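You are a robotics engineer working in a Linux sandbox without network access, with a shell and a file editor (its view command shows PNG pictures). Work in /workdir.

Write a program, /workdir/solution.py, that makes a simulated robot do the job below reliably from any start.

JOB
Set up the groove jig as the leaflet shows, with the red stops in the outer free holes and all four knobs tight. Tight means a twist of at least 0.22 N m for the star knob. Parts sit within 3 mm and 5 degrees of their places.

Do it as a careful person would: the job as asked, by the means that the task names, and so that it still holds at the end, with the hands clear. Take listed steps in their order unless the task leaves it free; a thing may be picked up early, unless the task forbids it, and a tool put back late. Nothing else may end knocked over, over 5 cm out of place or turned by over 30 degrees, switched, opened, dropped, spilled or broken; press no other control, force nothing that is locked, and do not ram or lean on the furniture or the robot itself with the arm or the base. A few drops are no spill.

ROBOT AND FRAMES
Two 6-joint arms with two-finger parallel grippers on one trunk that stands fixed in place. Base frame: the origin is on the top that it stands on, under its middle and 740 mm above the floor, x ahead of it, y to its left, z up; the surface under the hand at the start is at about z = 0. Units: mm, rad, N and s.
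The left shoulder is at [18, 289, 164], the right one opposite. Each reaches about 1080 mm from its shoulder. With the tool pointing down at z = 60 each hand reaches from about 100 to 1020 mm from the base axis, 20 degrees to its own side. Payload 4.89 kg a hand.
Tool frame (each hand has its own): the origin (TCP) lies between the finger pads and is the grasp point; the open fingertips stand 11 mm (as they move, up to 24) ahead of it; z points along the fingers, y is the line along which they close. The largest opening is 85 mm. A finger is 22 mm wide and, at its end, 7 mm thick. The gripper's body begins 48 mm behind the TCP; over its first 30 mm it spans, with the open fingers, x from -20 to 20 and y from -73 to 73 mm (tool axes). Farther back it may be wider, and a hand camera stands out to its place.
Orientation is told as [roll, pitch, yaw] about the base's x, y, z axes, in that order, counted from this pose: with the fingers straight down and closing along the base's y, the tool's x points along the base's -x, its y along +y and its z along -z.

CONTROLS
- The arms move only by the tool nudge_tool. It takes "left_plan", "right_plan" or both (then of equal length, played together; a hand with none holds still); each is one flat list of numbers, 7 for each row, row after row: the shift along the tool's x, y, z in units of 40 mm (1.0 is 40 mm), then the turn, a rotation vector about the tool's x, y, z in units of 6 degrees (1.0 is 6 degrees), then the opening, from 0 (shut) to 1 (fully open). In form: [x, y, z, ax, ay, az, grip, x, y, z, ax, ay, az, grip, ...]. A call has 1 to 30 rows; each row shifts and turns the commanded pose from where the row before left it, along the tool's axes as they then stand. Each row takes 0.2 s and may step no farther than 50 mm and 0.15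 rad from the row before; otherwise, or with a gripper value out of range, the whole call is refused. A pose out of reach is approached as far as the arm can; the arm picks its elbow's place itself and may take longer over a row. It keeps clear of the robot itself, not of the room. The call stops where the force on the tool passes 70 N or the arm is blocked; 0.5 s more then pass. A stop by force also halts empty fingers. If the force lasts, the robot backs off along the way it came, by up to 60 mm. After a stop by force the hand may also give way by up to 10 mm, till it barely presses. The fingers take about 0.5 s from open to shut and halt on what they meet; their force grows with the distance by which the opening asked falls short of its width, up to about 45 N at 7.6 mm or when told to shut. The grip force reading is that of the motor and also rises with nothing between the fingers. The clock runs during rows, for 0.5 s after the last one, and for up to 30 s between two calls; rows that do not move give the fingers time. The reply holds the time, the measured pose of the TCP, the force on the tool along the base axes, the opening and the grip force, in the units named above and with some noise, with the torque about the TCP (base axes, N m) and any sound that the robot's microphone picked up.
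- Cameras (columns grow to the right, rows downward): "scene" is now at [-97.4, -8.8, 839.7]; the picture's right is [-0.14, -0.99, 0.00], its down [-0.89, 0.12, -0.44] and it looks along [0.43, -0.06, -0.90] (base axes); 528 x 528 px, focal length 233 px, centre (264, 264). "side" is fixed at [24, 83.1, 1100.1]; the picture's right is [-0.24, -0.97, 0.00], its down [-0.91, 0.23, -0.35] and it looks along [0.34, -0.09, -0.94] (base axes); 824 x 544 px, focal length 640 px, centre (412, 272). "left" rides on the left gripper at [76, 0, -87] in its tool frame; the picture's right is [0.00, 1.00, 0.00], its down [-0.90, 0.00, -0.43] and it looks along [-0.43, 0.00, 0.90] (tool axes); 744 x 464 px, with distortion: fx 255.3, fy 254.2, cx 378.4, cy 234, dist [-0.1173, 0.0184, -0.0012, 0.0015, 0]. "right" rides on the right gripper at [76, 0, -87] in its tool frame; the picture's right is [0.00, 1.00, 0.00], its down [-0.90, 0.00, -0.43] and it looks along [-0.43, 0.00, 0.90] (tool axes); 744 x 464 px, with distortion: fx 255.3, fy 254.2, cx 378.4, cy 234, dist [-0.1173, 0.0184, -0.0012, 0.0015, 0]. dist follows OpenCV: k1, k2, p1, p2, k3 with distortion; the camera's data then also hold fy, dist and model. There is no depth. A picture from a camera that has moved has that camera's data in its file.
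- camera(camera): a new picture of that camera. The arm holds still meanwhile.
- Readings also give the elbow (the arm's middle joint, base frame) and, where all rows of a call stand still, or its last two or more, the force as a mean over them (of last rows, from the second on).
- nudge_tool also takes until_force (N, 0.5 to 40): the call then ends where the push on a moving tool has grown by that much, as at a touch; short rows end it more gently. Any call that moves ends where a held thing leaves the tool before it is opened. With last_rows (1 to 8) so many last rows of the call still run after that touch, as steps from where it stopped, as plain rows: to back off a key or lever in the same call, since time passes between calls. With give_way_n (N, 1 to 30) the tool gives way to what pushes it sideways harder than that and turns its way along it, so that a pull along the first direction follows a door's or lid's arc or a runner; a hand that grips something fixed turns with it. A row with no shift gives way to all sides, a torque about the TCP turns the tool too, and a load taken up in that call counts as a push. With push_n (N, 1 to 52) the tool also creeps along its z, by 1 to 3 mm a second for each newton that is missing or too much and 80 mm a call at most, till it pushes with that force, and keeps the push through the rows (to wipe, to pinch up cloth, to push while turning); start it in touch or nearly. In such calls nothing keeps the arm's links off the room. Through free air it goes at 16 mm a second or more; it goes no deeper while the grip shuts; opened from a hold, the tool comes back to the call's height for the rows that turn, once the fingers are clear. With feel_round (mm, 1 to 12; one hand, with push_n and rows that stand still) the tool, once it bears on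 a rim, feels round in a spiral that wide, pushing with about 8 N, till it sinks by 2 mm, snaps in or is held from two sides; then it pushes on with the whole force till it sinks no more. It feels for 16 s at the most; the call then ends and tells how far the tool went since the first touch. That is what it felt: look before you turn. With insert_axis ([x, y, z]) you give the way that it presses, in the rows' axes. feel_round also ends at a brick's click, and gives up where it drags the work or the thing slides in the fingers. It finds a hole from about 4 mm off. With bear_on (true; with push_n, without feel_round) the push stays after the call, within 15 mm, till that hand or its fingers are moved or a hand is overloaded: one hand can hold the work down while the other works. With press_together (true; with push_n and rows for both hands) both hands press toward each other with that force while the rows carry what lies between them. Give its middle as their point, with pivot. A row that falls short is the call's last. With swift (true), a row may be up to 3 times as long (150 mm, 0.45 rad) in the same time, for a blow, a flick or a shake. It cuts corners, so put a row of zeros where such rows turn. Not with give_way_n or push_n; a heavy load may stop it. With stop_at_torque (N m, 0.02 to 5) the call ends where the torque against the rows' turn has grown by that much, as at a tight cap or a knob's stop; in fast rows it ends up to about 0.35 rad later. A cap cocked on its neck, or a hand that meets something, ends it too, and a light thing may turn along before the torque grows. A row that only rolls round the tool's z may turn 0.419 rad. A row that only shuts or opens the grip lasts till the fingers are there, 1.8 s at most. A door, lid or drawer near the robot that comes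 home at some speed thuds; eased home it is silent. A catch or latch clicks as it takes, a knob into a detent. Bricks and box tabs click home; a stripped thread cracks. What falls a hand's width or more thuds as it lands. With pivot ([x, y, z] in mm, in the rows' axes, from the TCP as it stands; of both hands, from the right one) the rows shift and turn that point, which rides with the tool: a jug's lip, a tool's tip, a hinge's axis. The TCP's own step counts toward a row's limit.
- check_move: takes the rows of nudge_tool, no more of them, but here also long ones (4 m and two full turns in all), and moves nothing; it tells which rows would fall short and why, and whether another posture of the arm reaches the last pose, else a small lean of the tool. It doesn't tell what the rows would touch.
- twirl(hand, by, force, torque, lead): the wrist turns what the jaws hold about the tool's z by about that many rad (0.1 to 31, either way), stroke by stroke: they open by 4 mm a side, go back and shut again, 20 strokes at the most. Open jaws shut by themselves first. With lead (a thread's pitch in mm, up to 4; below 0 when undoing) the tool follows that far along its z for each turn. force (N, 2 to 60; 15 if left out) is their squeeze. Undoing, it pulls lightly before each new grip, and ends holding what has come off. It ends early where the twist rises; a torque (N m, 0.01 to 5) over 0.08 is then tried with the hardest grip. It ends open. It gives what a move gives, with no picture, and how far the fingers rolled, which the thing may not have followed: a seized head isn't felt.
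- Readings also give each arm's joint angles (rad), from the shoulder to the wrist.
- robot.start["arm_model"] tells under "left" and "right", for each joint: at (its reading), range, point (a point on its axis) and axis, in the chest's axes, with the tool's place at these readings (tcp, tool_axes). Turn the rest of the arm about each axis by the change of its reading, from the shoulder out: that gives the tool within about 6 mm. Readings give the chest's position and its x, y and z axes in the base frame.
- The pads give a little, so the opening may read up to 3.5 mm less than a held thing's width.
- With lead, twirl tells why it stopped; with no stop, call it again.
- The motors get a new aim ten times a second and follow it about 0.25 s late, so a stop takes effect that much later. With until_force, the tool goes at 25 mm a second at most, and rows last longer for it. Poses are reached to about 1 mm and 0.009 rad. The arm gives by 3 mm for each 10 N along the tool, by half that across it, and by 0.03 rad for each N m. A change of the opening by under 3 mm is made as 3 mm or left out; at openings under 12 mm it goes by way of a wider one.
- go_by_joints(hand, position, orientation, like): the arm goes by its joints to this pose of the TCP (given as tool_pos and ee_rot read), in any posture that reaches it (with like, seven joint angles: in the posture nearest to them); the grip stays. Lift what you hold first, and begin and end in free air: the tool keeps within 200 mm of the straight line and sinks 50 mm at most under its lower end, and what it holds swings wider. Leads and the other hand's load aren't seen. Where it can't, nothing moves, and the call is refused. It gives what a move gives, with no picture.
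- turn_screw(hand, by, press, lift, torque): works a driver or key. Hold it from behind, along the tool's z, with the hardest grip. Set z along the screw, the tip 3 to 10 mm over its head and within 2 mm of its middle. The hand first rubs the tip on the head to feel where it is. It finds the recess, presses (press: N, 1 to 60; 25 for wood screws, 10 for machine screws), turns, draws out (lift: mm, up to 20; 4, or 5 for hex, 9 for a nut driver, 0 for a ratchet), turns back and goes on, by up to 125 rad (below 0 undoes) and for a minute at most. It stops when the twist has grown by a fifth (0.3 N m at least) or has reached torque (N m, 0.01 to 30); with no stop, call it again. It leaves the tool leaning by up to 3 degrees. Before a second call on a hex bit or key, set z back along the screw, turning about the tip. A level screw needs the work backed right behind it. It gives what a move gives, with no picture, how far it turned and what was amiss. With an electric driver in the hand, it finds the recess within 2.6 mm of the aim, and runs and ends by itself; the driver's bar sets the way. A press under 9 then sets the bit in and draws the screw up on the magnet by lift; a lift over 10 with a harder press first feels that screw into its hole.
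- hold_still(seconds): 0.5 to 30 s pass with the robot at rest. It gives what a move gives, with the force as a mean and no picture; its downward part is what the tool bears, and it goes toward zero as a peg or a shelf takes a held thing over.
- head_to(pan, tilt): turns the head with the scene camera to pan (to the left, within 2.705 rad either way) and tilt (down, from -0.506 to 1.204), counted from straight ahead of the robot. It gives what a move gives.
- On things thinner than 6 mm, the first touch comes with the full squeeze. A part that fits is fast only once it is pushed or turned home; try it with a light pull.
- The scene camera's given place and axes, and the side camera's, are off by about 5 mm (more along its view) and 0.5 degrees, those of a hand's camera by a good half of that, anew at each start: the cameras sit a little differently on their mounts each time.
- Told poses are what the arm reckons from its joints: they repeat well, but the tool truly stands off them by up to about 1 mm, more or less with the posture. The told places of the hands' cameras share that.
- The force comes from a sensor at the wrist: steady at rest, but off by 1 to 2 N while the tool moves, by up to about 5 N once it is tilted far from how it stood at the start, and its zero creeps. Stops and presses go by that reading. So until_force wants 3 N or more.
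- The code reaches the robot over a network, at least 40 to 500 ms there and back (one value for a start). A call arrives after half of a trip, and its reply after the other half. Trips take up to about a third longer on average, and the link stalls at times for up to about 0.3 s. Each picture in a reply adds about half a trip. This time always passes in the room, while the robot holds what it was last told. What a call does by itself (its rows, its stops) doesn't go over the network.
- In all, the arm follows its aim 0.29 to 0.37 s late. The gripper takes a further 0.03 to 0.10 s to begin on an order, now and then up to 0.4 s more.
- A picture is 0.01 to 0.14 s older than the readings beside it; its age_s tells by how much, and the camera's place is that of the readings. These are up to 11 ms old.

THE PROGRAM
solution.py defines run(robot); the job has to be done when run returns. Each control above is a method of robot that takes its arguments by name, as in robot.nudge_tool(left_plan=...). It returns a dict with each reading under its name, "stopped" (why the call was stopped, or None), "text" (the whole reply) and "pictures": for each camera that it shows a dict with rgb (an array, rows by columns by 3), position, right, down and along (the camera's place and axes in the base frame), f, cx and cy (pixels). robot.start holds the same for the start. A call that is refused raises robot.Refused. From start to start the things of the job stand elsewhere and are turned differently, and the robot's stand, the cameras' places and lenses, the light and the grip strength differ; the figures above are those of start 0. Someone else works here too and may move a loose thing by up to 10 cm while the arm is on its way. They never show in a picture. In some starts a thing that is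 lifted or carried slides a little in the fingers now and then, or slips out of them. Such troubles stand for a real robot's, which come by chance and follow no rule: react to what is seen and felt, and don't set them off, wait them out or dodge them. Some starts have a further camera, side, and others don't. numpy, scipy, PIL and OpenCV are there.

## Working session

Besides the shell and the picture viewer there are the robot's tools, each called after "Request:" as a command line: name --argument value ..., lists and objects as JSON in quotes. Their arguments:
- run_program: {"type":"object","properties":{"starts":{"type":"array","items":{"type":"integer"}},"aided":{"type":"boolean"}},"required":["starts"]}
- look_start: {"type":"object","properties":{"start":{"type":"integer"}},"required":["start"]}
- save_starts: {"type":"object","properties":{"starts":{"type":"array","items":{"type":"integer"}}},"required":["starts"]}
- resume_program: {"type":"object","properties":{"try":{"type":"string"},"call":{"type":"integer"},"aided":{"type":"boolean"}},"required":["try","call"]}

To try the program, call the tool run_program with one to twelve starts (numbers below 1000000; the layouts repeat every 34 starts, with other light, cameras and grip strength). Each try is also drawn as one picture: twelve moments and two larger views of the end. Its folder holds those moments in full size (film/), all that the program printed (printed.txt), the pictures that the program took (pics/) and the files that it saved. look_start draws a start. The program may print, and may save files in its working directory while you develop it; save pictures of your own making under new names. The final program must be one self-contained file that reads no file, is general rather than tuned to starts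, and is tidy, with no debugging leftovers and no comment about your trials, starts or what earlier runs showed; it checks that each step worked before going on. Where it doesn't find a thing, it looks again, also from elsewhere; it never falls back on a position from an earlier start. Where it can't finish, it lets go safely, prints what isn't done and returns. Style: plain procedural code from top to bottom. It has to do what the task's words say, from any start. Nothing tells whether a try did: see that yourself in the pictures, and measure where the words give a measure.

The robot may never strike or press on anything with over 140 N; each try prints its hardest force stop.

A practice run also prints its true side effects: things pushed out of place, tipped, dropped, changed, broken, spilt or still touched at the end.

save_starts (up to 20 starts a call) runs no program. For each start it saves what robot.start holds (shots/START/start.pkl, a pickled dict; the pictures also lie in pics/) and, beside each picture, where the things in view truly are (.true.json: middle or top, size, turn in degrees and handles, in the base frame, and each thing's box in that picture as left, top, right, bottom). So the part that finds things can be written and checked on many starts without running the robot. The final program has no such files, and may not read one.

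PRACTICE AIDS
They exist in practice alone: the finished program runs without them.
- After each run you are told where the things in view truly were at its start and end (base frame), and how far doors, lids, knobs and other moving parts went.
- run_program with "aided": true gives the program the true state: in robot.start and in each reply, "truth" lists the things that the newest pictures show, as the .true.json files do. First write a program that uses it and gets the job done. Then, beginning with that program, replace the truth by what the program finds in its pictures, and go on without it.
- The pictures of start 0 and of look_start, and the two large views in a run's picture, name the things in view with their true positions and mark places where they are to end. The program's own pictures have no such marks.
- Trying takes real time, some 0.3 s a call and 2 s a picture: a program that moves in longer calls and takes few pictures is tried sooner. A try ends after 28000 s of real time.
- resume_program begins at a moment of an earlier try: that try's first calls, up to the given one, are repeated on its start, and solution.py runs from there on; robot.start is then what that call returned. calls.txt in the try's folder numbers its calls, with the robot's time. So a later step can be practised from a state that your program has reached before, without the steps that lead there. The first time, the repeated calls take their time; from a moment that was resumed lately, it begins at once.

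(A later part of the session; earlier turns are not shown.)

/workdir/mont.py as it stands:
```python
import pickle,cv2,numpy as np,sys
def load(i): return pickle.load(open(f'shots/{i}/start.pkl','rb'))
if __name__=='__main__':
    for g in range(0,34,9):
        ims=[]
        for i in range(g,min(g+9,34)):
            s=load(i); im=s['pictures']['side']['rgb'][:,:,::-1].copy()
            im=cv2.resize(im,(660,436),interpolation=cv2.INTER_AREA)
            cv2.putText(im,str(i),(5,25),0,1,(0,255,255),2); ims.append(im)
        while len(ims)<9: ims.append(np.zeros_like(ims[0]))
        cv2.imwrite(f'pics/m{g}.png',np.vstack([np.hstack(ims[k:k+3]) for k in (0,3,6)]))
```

View /workdir/pics/a.png

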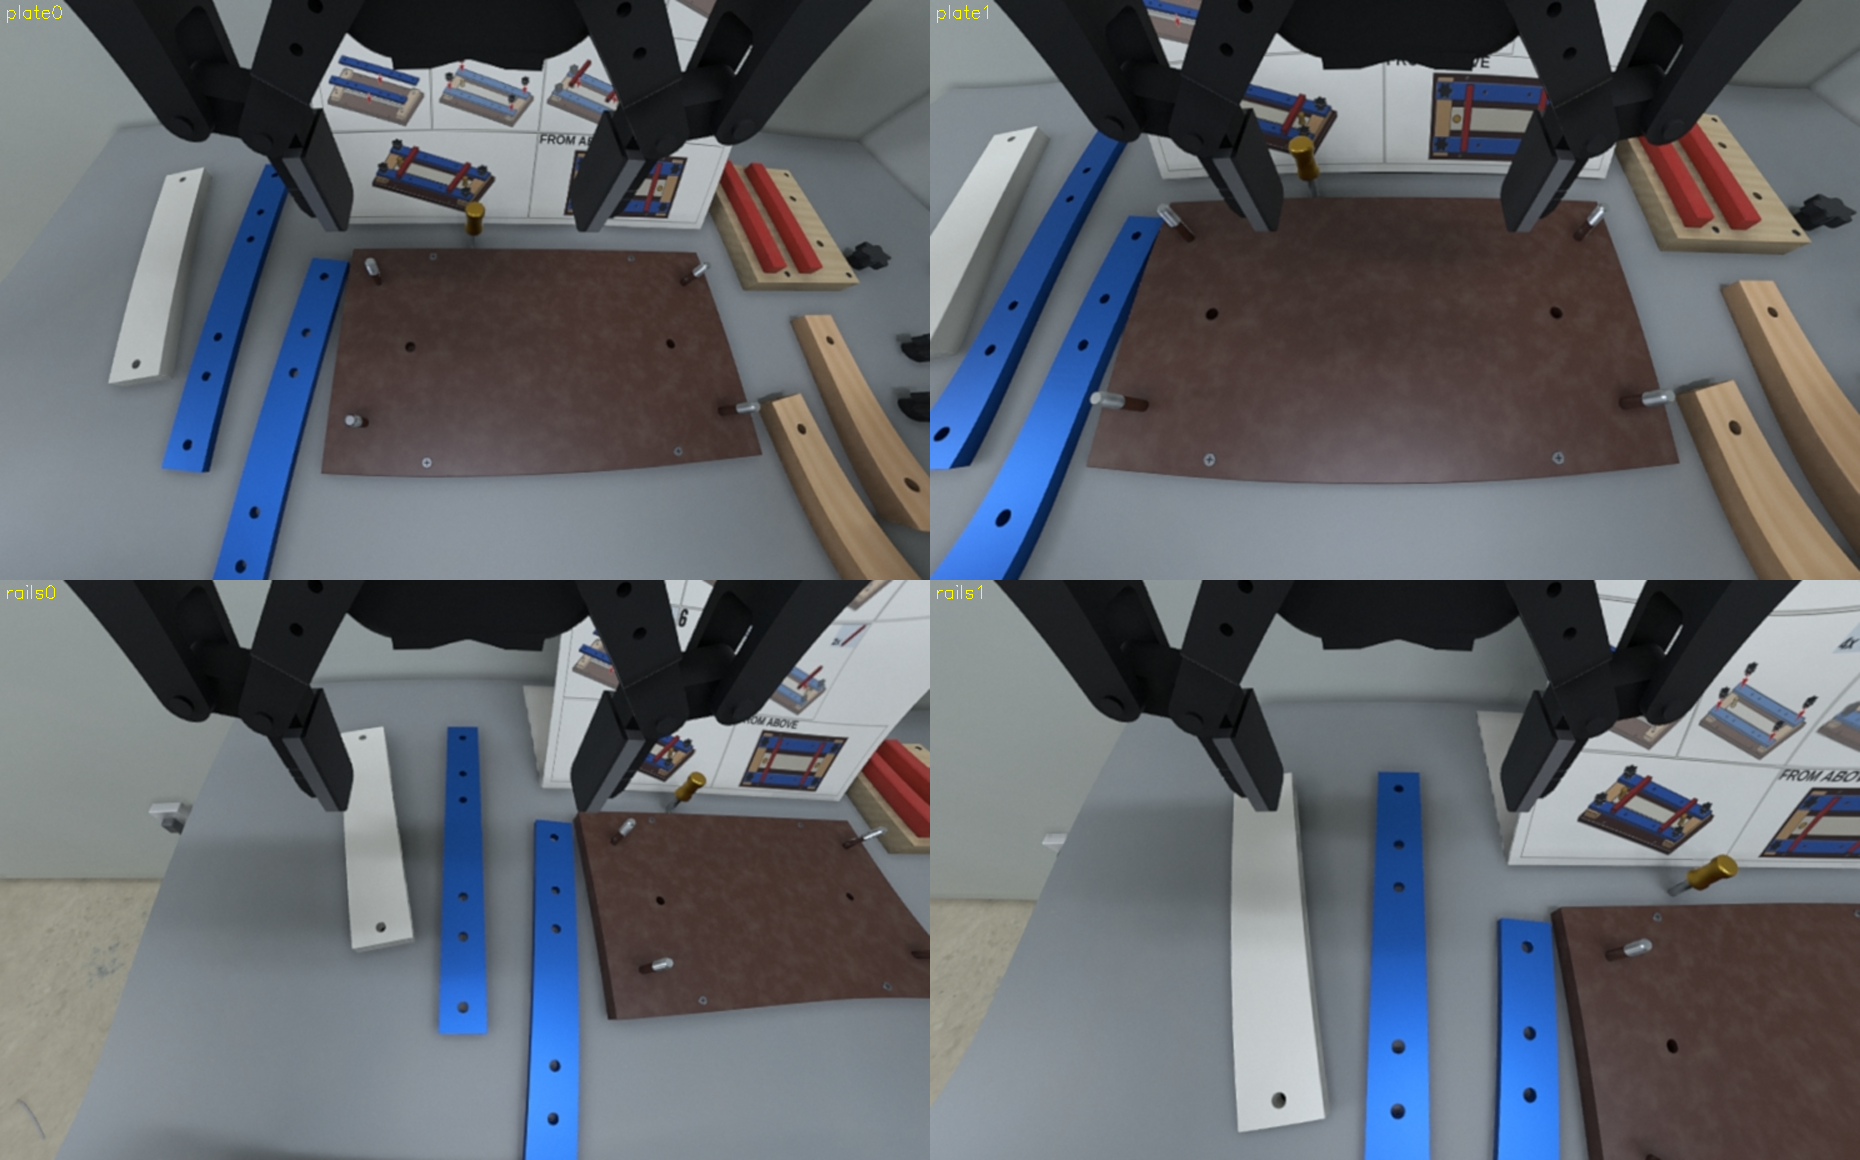

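View /workdir/pics/b.png

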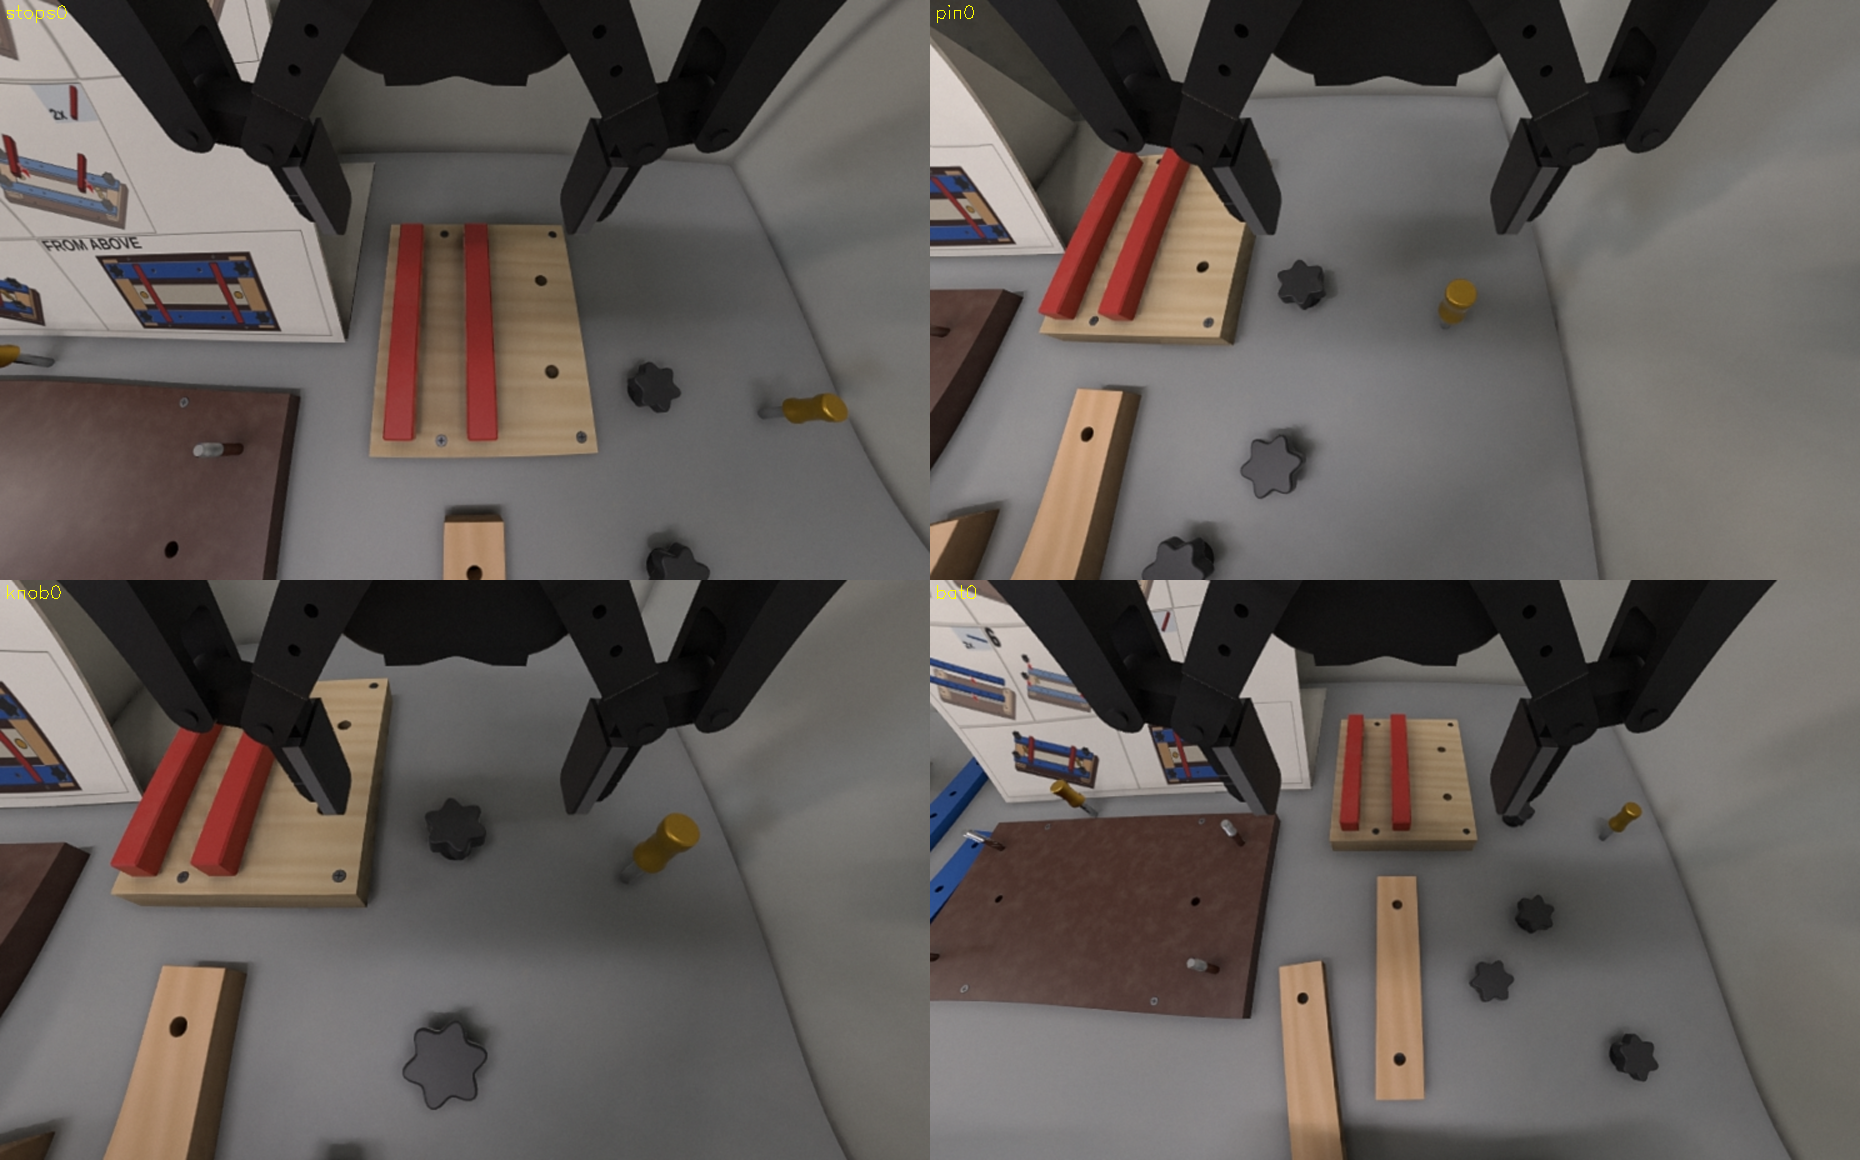

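```bash
cd /workdir; cat > geo.py <<'E'
import pickle,cv2,numpy as np,json
def L(f): return pickle.load(open(f,'rb'))
def proj(c,P):
    d=np.asarray(P,float)-c['position']; z=d@c['along']; x=d@c['right']/z; y=d@c['down']/z
    k1,k2,p1,p2,_=c.get('dist',np.zeros(5)); r=x*x+y*y; s=1+k1*r+k2*r*r
    u=(x*s+2*p1*x*y+p2*(r+2*x*x))*c['f']+c['cx']; v=(y*s+p1*(r+2*y*y)+2*p2*x*y)*c.get('fy',c['f'])+c['cy']
    return np.where(z>0,u,-1),np.where(z>0,v,-1)
def ray(c,u,v):
    K=np.array([[c['f'],0,c['cx']],[0,c.get('fy',c['f']),c['cy']],[0,0,1]])
    x,y=cv2.undistortPointsIter(np.array([[[u,v]]],float),K,np.array(c.get('dist',np.zeros(5))),None,None,(3,50,1e-9))[0,0]
    d=c['along']+x*c['right']+y*c['down']; return d/np.linalg.norm(d)
def tri(obs):
    A=np.zeros((3,3));b=np.zeros(3)
    for c,u,v in obs:
        d=ray(c,u,v);M=np.eye(3)-np.outer(d,d);A+=M;b+=M@c['position']
    P=np.linalg.solve(A,b)
    return P.round(1),[np.round(np.array(proj(c,P))-(u,v),1) for c,u,v in obs]
def ortho(c,z,x0,x1,y0,y1,sc,grid=0):
    Y,X=np.meshgrid(np.arange(y1,y0,-1/sc),np.arange(x1,x0,-1/sc))
    u,v=proj(c,np.dstack([X,Y,X*0+z])); im=cv2.remap(c['rgb'],u.astype('f4'),v.astype('f4'),cv2.INTER_CUBIC)[:,:,::-1].copy()
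    if grid:
        for x in range(int(np.ceil(x0/grid)*grid),int(x1),grid):
            r=int((x1-x)*sc); cv2.line(im,(0,r),(8,r),(0,255,255)); cv2.putText(im,str(x),(10,r+4),0,0.35,(0,255,255))
        for y in range(int(np.ceil(y0/grid)*grid),int(y1),grid):
            r=int((y1-y)*sc); cv2.line(im,(r,0),(r,8),(0,255,255)); cv2.putText(im,str(y),(r-10,20),0,0.35,(0,255,255))
    return im
E
python3 - <<'E'
from geo import *
R='runs/004_start0/'
C={n:L(R+n+'.pkl') for n in 'plate0 plate1 rails0 rails1 stops0 pin0 knob0 bat0'.split()}
def o(n,x,y,ox=0,oy=0): # from montage coords
    x-=ox;y-=oy
    return C[n],743-((x+.5)/1.25-.5),463-((y+.5)/1.25-.5)
p0=lambda x,y:o('plate0',x,y);p1=lambda x,y:o('plate1',x,y,930);r0=lambda x,y:o('rails0',x,y,0,580);r1=lambda x,y:o('rails1',x,y,930,580)
s0=lambda x,y:o('stops0',x,y);b0=lambda x,y:o('bat0',x,y,930,580);k0=lambda x,y:o('knob0',x,y,0,580);n0=lambda x,y:o('pin0',x,y,930,0)
print('holeL',tri([p0(410,347),p1(1212,314),r0(660,901),r1(1672,1046)]))
print('holeR',tri([p0(670,344),p1(1556,313),r0(850,897)]))
print('holeR',tri([s0(171,549),b0(1195,901)]))
print('screw',tri([p0(427,463),p1(1209,459),r0(703,1000)]))
print('screw',tri([p0(678,451),p1(1558,458),r0(887,986)]))
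print('stud top',tri([p0(350,421),p1(1096,399),r0(669,963)]))
print('stud top',tri([p0(370,263),p1(1163,209),r0(631,823),r1(1646,946)]))
print('stud top',tri([p0(757,407),p1(1671,397)]))
print('rail hole',tri([p0(323,276),p1(1136,236),r0(554,837),r1(1527,947)]))
print('rail hole',tri([p0(306,332),p1(1104,299),r0(555,890),r1(1529,1033)]))
print('rail hole',tri([p0(293,373),p1(1083,345),r0(556,929),r1(1529,1095)]))
print('rail hole',tri([p0(254,512),p1(1003,518),r0(555,1066)]))
print('front hole',tri([p0(136,364),r0(381,927),r1(1278,1100)]))
print('front hole',tri([p0(182,179),r0(362,737),p1(1011,139)]))
print('batten hole',tri([b0(1397,905),k0(178,1026),n0(1087,434),s0(474,573)]))
print('holder hole',tri([b0(1447,797),n0(1202,267),s0(552,372)]))
print('holder hole',tri([b0(1441,749),k0(344,725),s0(541,280)]))
print('pin top',tri([n0(1461,293),k0(681,830),s0(834,407)]))
cv2.imwrite('pics/a.png',np.hstack([ortho(C['plate0'],18,220,470,-230,200,2.2,20),ortho(C['bat0'],19,220,470,-560,-130,2.2,20)]))
E
```

```text
holeL (array([346.2,  86.6,  19.2]), [array([-0.2, -0.1]), array([ 0.1, -0.1]), array([-0. ,  0.3]), array([ 0.2, -0.4])])
holeR (array([ 346. , -147.4,   19. ]), [array([-0.3, -0.1]), array([ 0.2, -0.3]), array([0.1, 0.3])])
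holeR (array([ 348.1, -142.3,   13.7]), [array([0.7, 0. ]), array([-0.4, -0.1])])
screw (array([256.5,  69.6,  20.8]), [array([0.1, 0.4]), array([-0.1, -0.5]), array([-0.1, -0.1])])
screw (array([ 256.6, -130.8,   19.6]), [array([ 0.1, -0. ]), array([-0.1,  0.2]), array([-0.1, -0.1])])
stud top (array([284.1, 119.5,  57.7]), [array([-0. ,  0.1]), array([ 0. , -0.1]), array([-0. , -0.1])])
stud top (array([407.9, 119.3,  55.9]), [array([-0.2,  0.1]), array([ 0.2, -0.4]), array([-0.1,  0.4]), array([ 0.2, -0.2])])
stud top (array([ 284.6, -190.4,   47.9]), [array([-0. ,  0.1]), array([ 0. , -0.1])])
rail hole (array([418.2, 177.3,  11.9]), [array([-0.5, -0.4]), array([0.4, 0.4]), array([0.1, 0.1]), array([ 0.1, -0.1])])
rail hole (array([360.9, 184.1,  11.5]), [array([ 0.2, -0.3]), array([-0.3,  0.4]), array([0. , 0.1]), array([-0. , -0.3])])
rail hole (array([323.8, 188.4,  11.6]), [array([-0.4,  0.1]), array([ 0.1, -0.1]), array([0.4, 0.3]), array([-0.3, -0.5])])
rail hole (array([214.9, 201.1,  12.8]), [array([-0.2, -0.4]), array([0.3, 0.2]), array([0.1, 0.3])])
front hole (array([324.1, 341.3,  19.8]), [array([-0.1,  0.1]), array([0.5, 0.1]), array([-0.6, -0.2])])
front hole (array([553.1, 387.8,  19.3]), [array([-0.1, -0.1]), array([ 0.1, -0.1]), array([0.1, 0.3])])
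batten hole (array([ 345.5, -330.3,   14.4]), [array([-0.1,  0.2]), array([-0.3,  0.4]), array([-0.5,  0.3]), array([ 0.4, -1. ])])
holder hole (array([ 463. , -384.8,   18.5]), [array([-0.3,  0.1]), array([-0.1,  0.2]), array([ 0.5, -0.3])])
holder hole (array([ 533.4, -384.7,   18.1]), [array([-0.3, -0.2]), array([-0.1,  0.6]), array([ 0.6, -0.3])])
pin top (array([ 427.3, -561.3,   51.8]), [array([-0.3,  0.1]), array([-0.2,  0.7]), array([ 0.5, -0.5])])
```

View /workdir/pics/a.png

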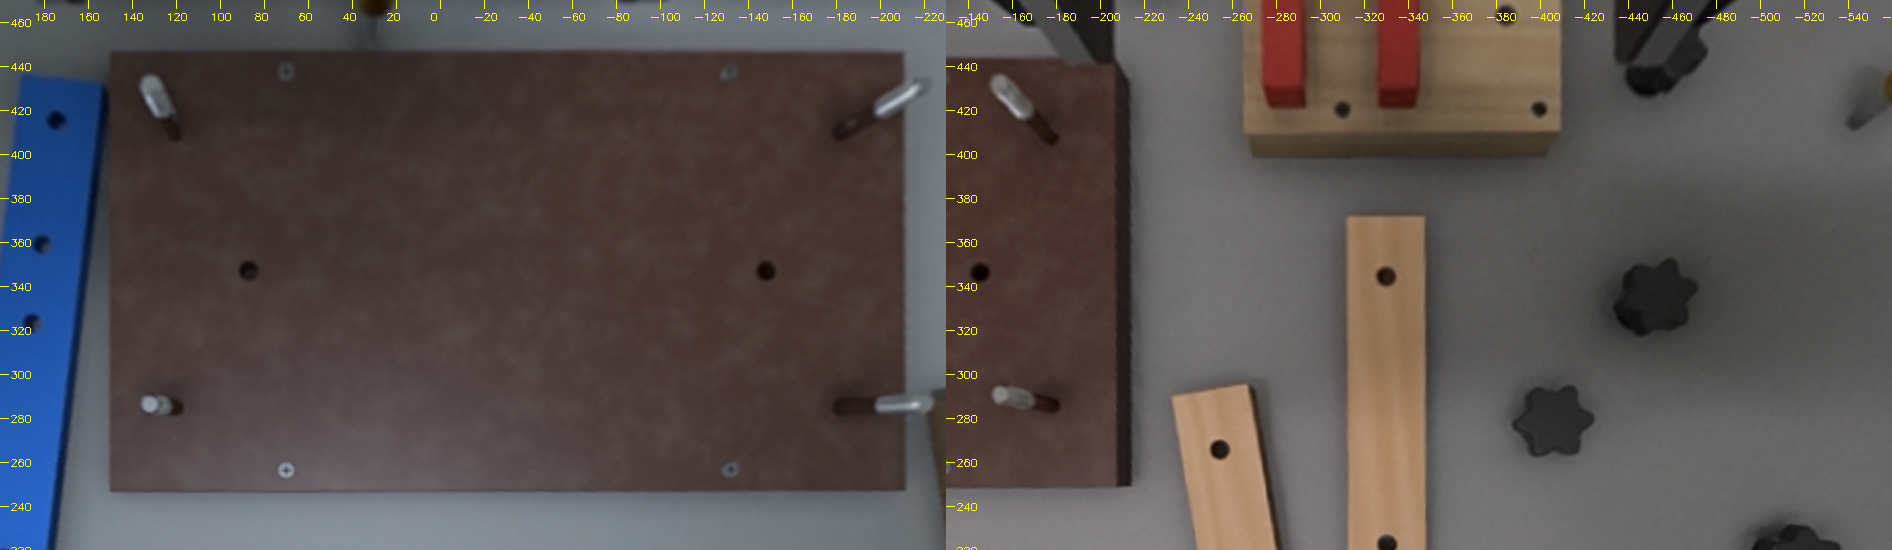

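View /workdir/pics/m18.png

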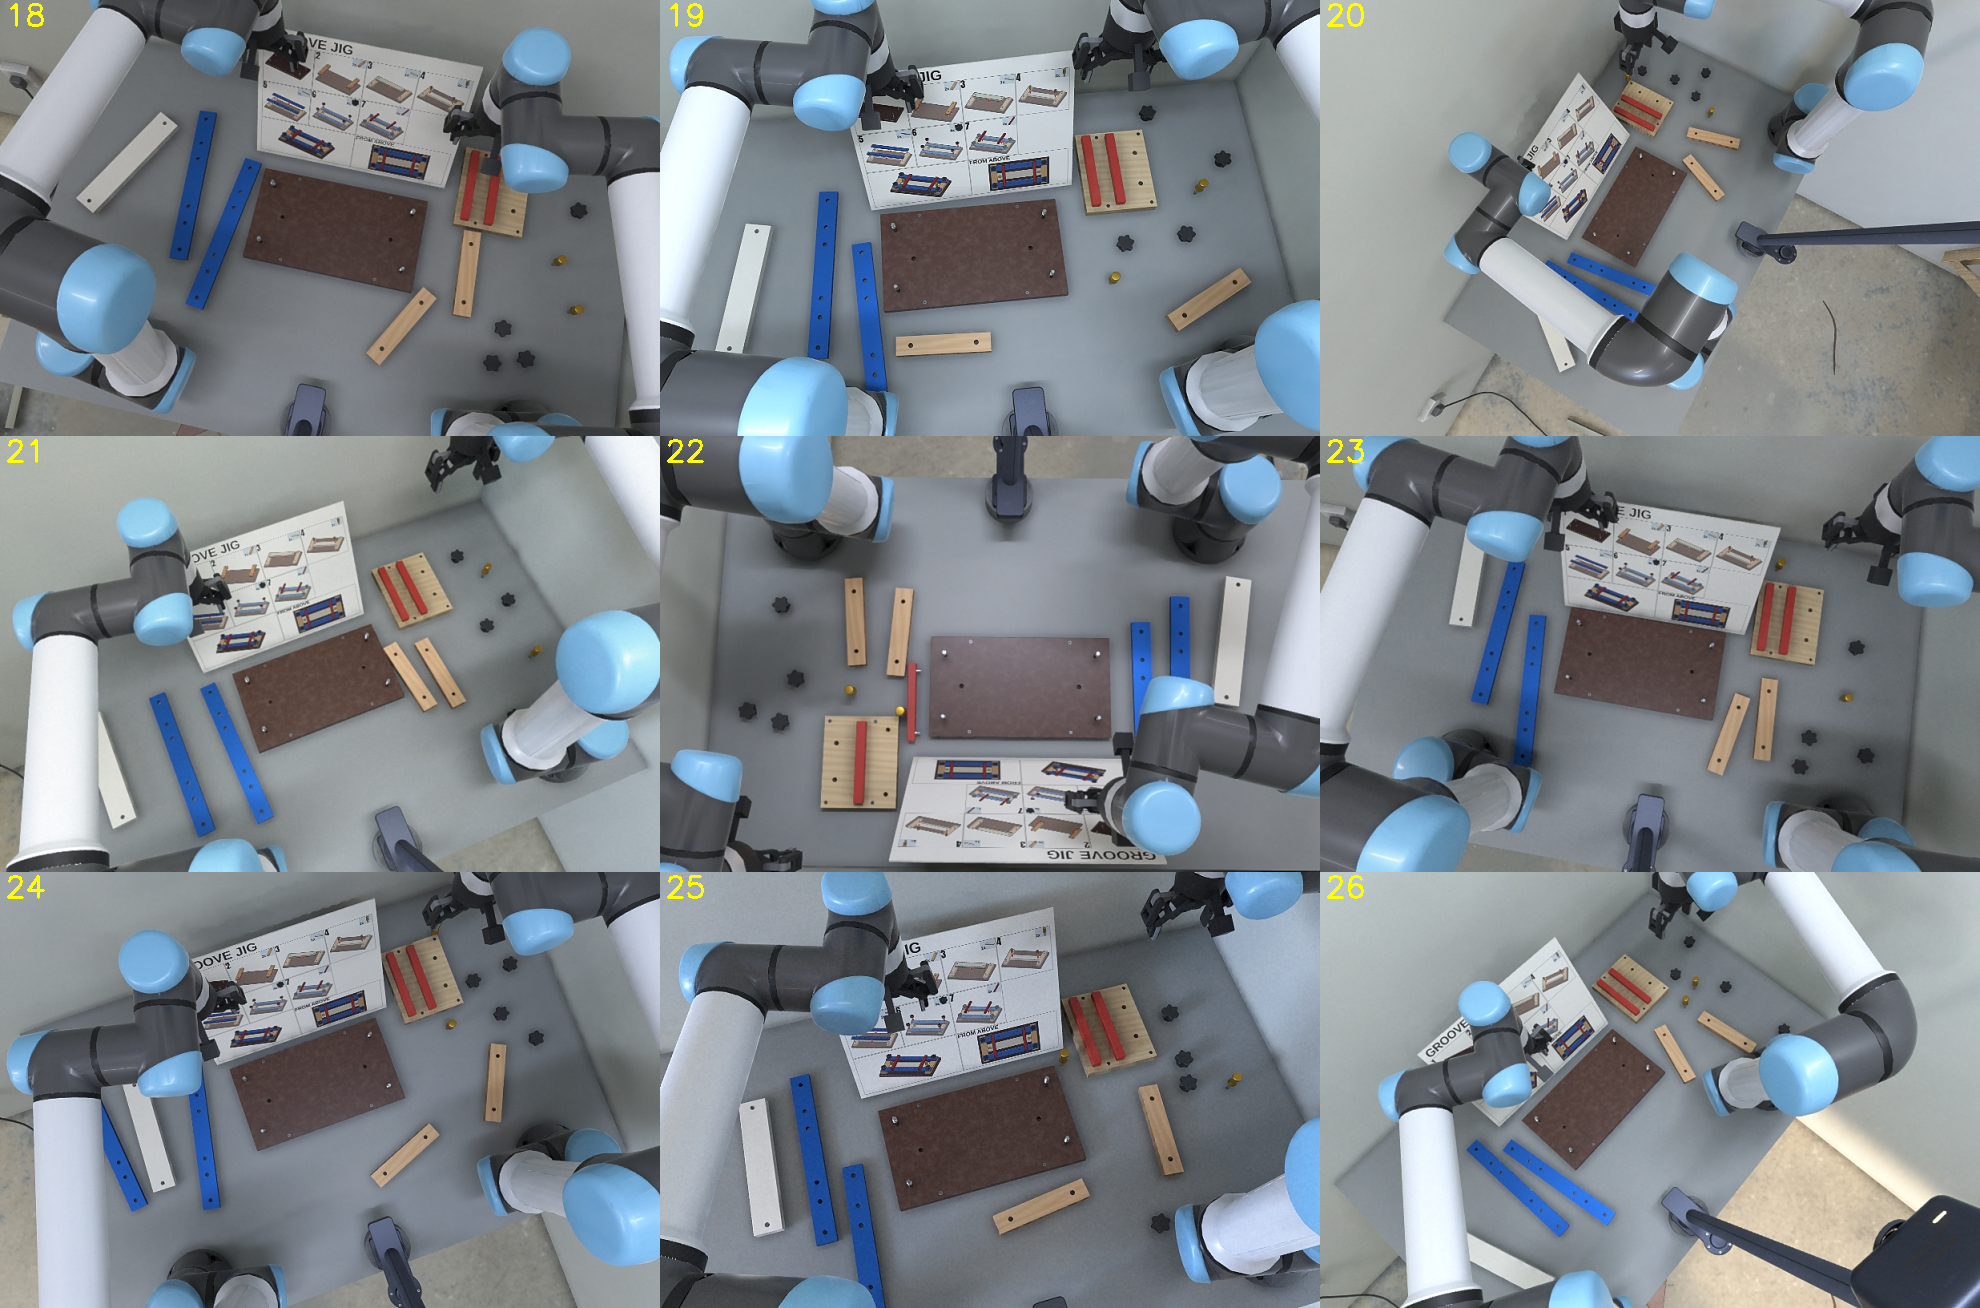

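View /workdir/pics/m27.png

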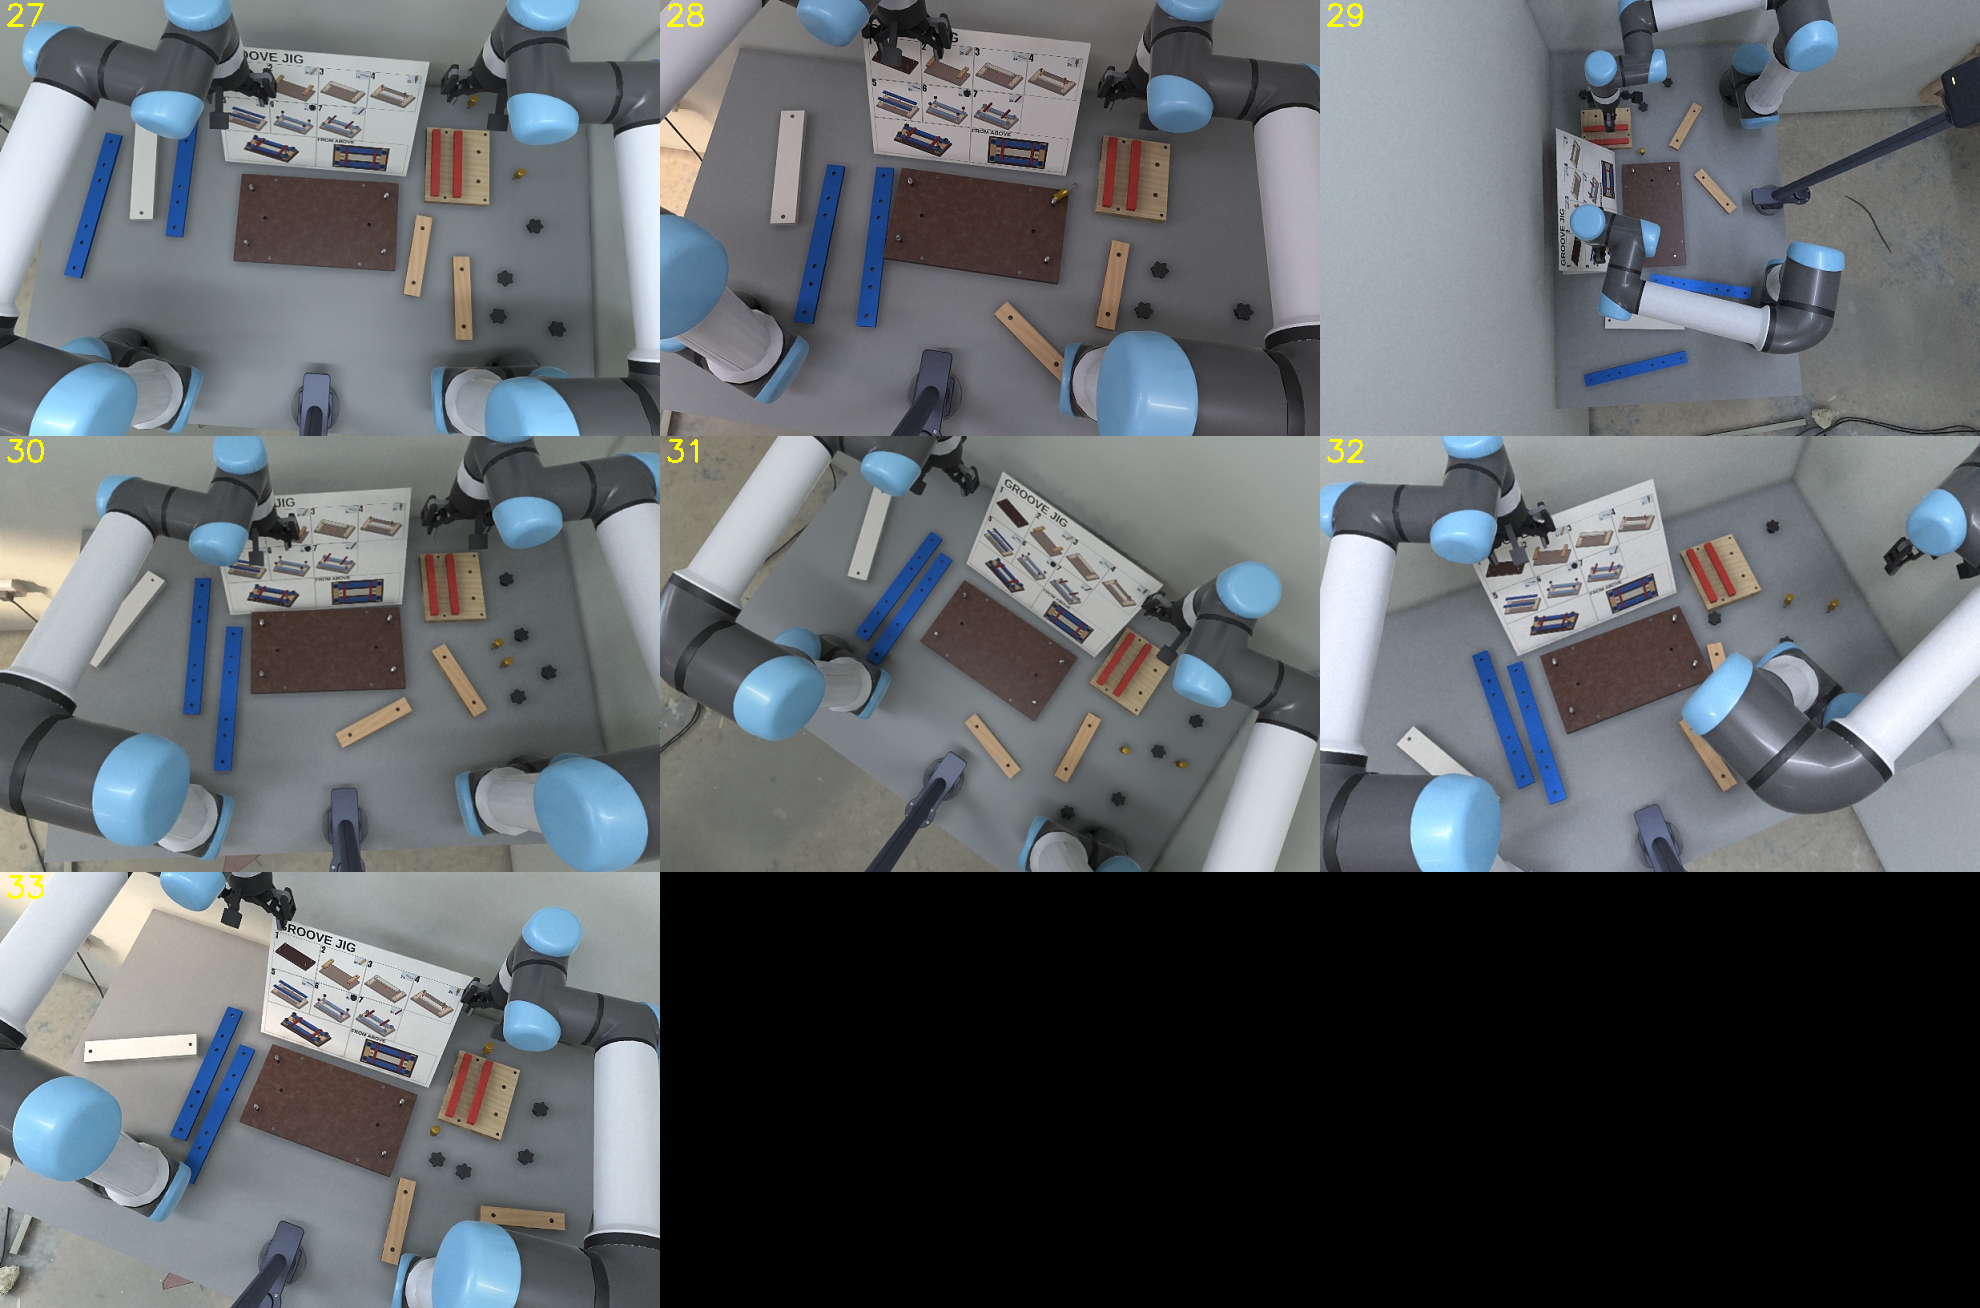

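```bash
cd /workdir; python3 - <<'E'
from geo import *
from mont import load
ims=[]
for i in (0,1,22,17,29,6):
    s=load(i); im=ortho(s['pictures']['side'],0,-200,900,-1000,900,0.48,100); cv2.putText(im,str(i),(40,60),0,1,(0,0,255),2); ims.append(im)
cv2.imwrite('pics/a.png',np.vstack([np.hstack(ims[k:k+2]) for k in (0,2,4)]))
E
```

```text
(no output)
```

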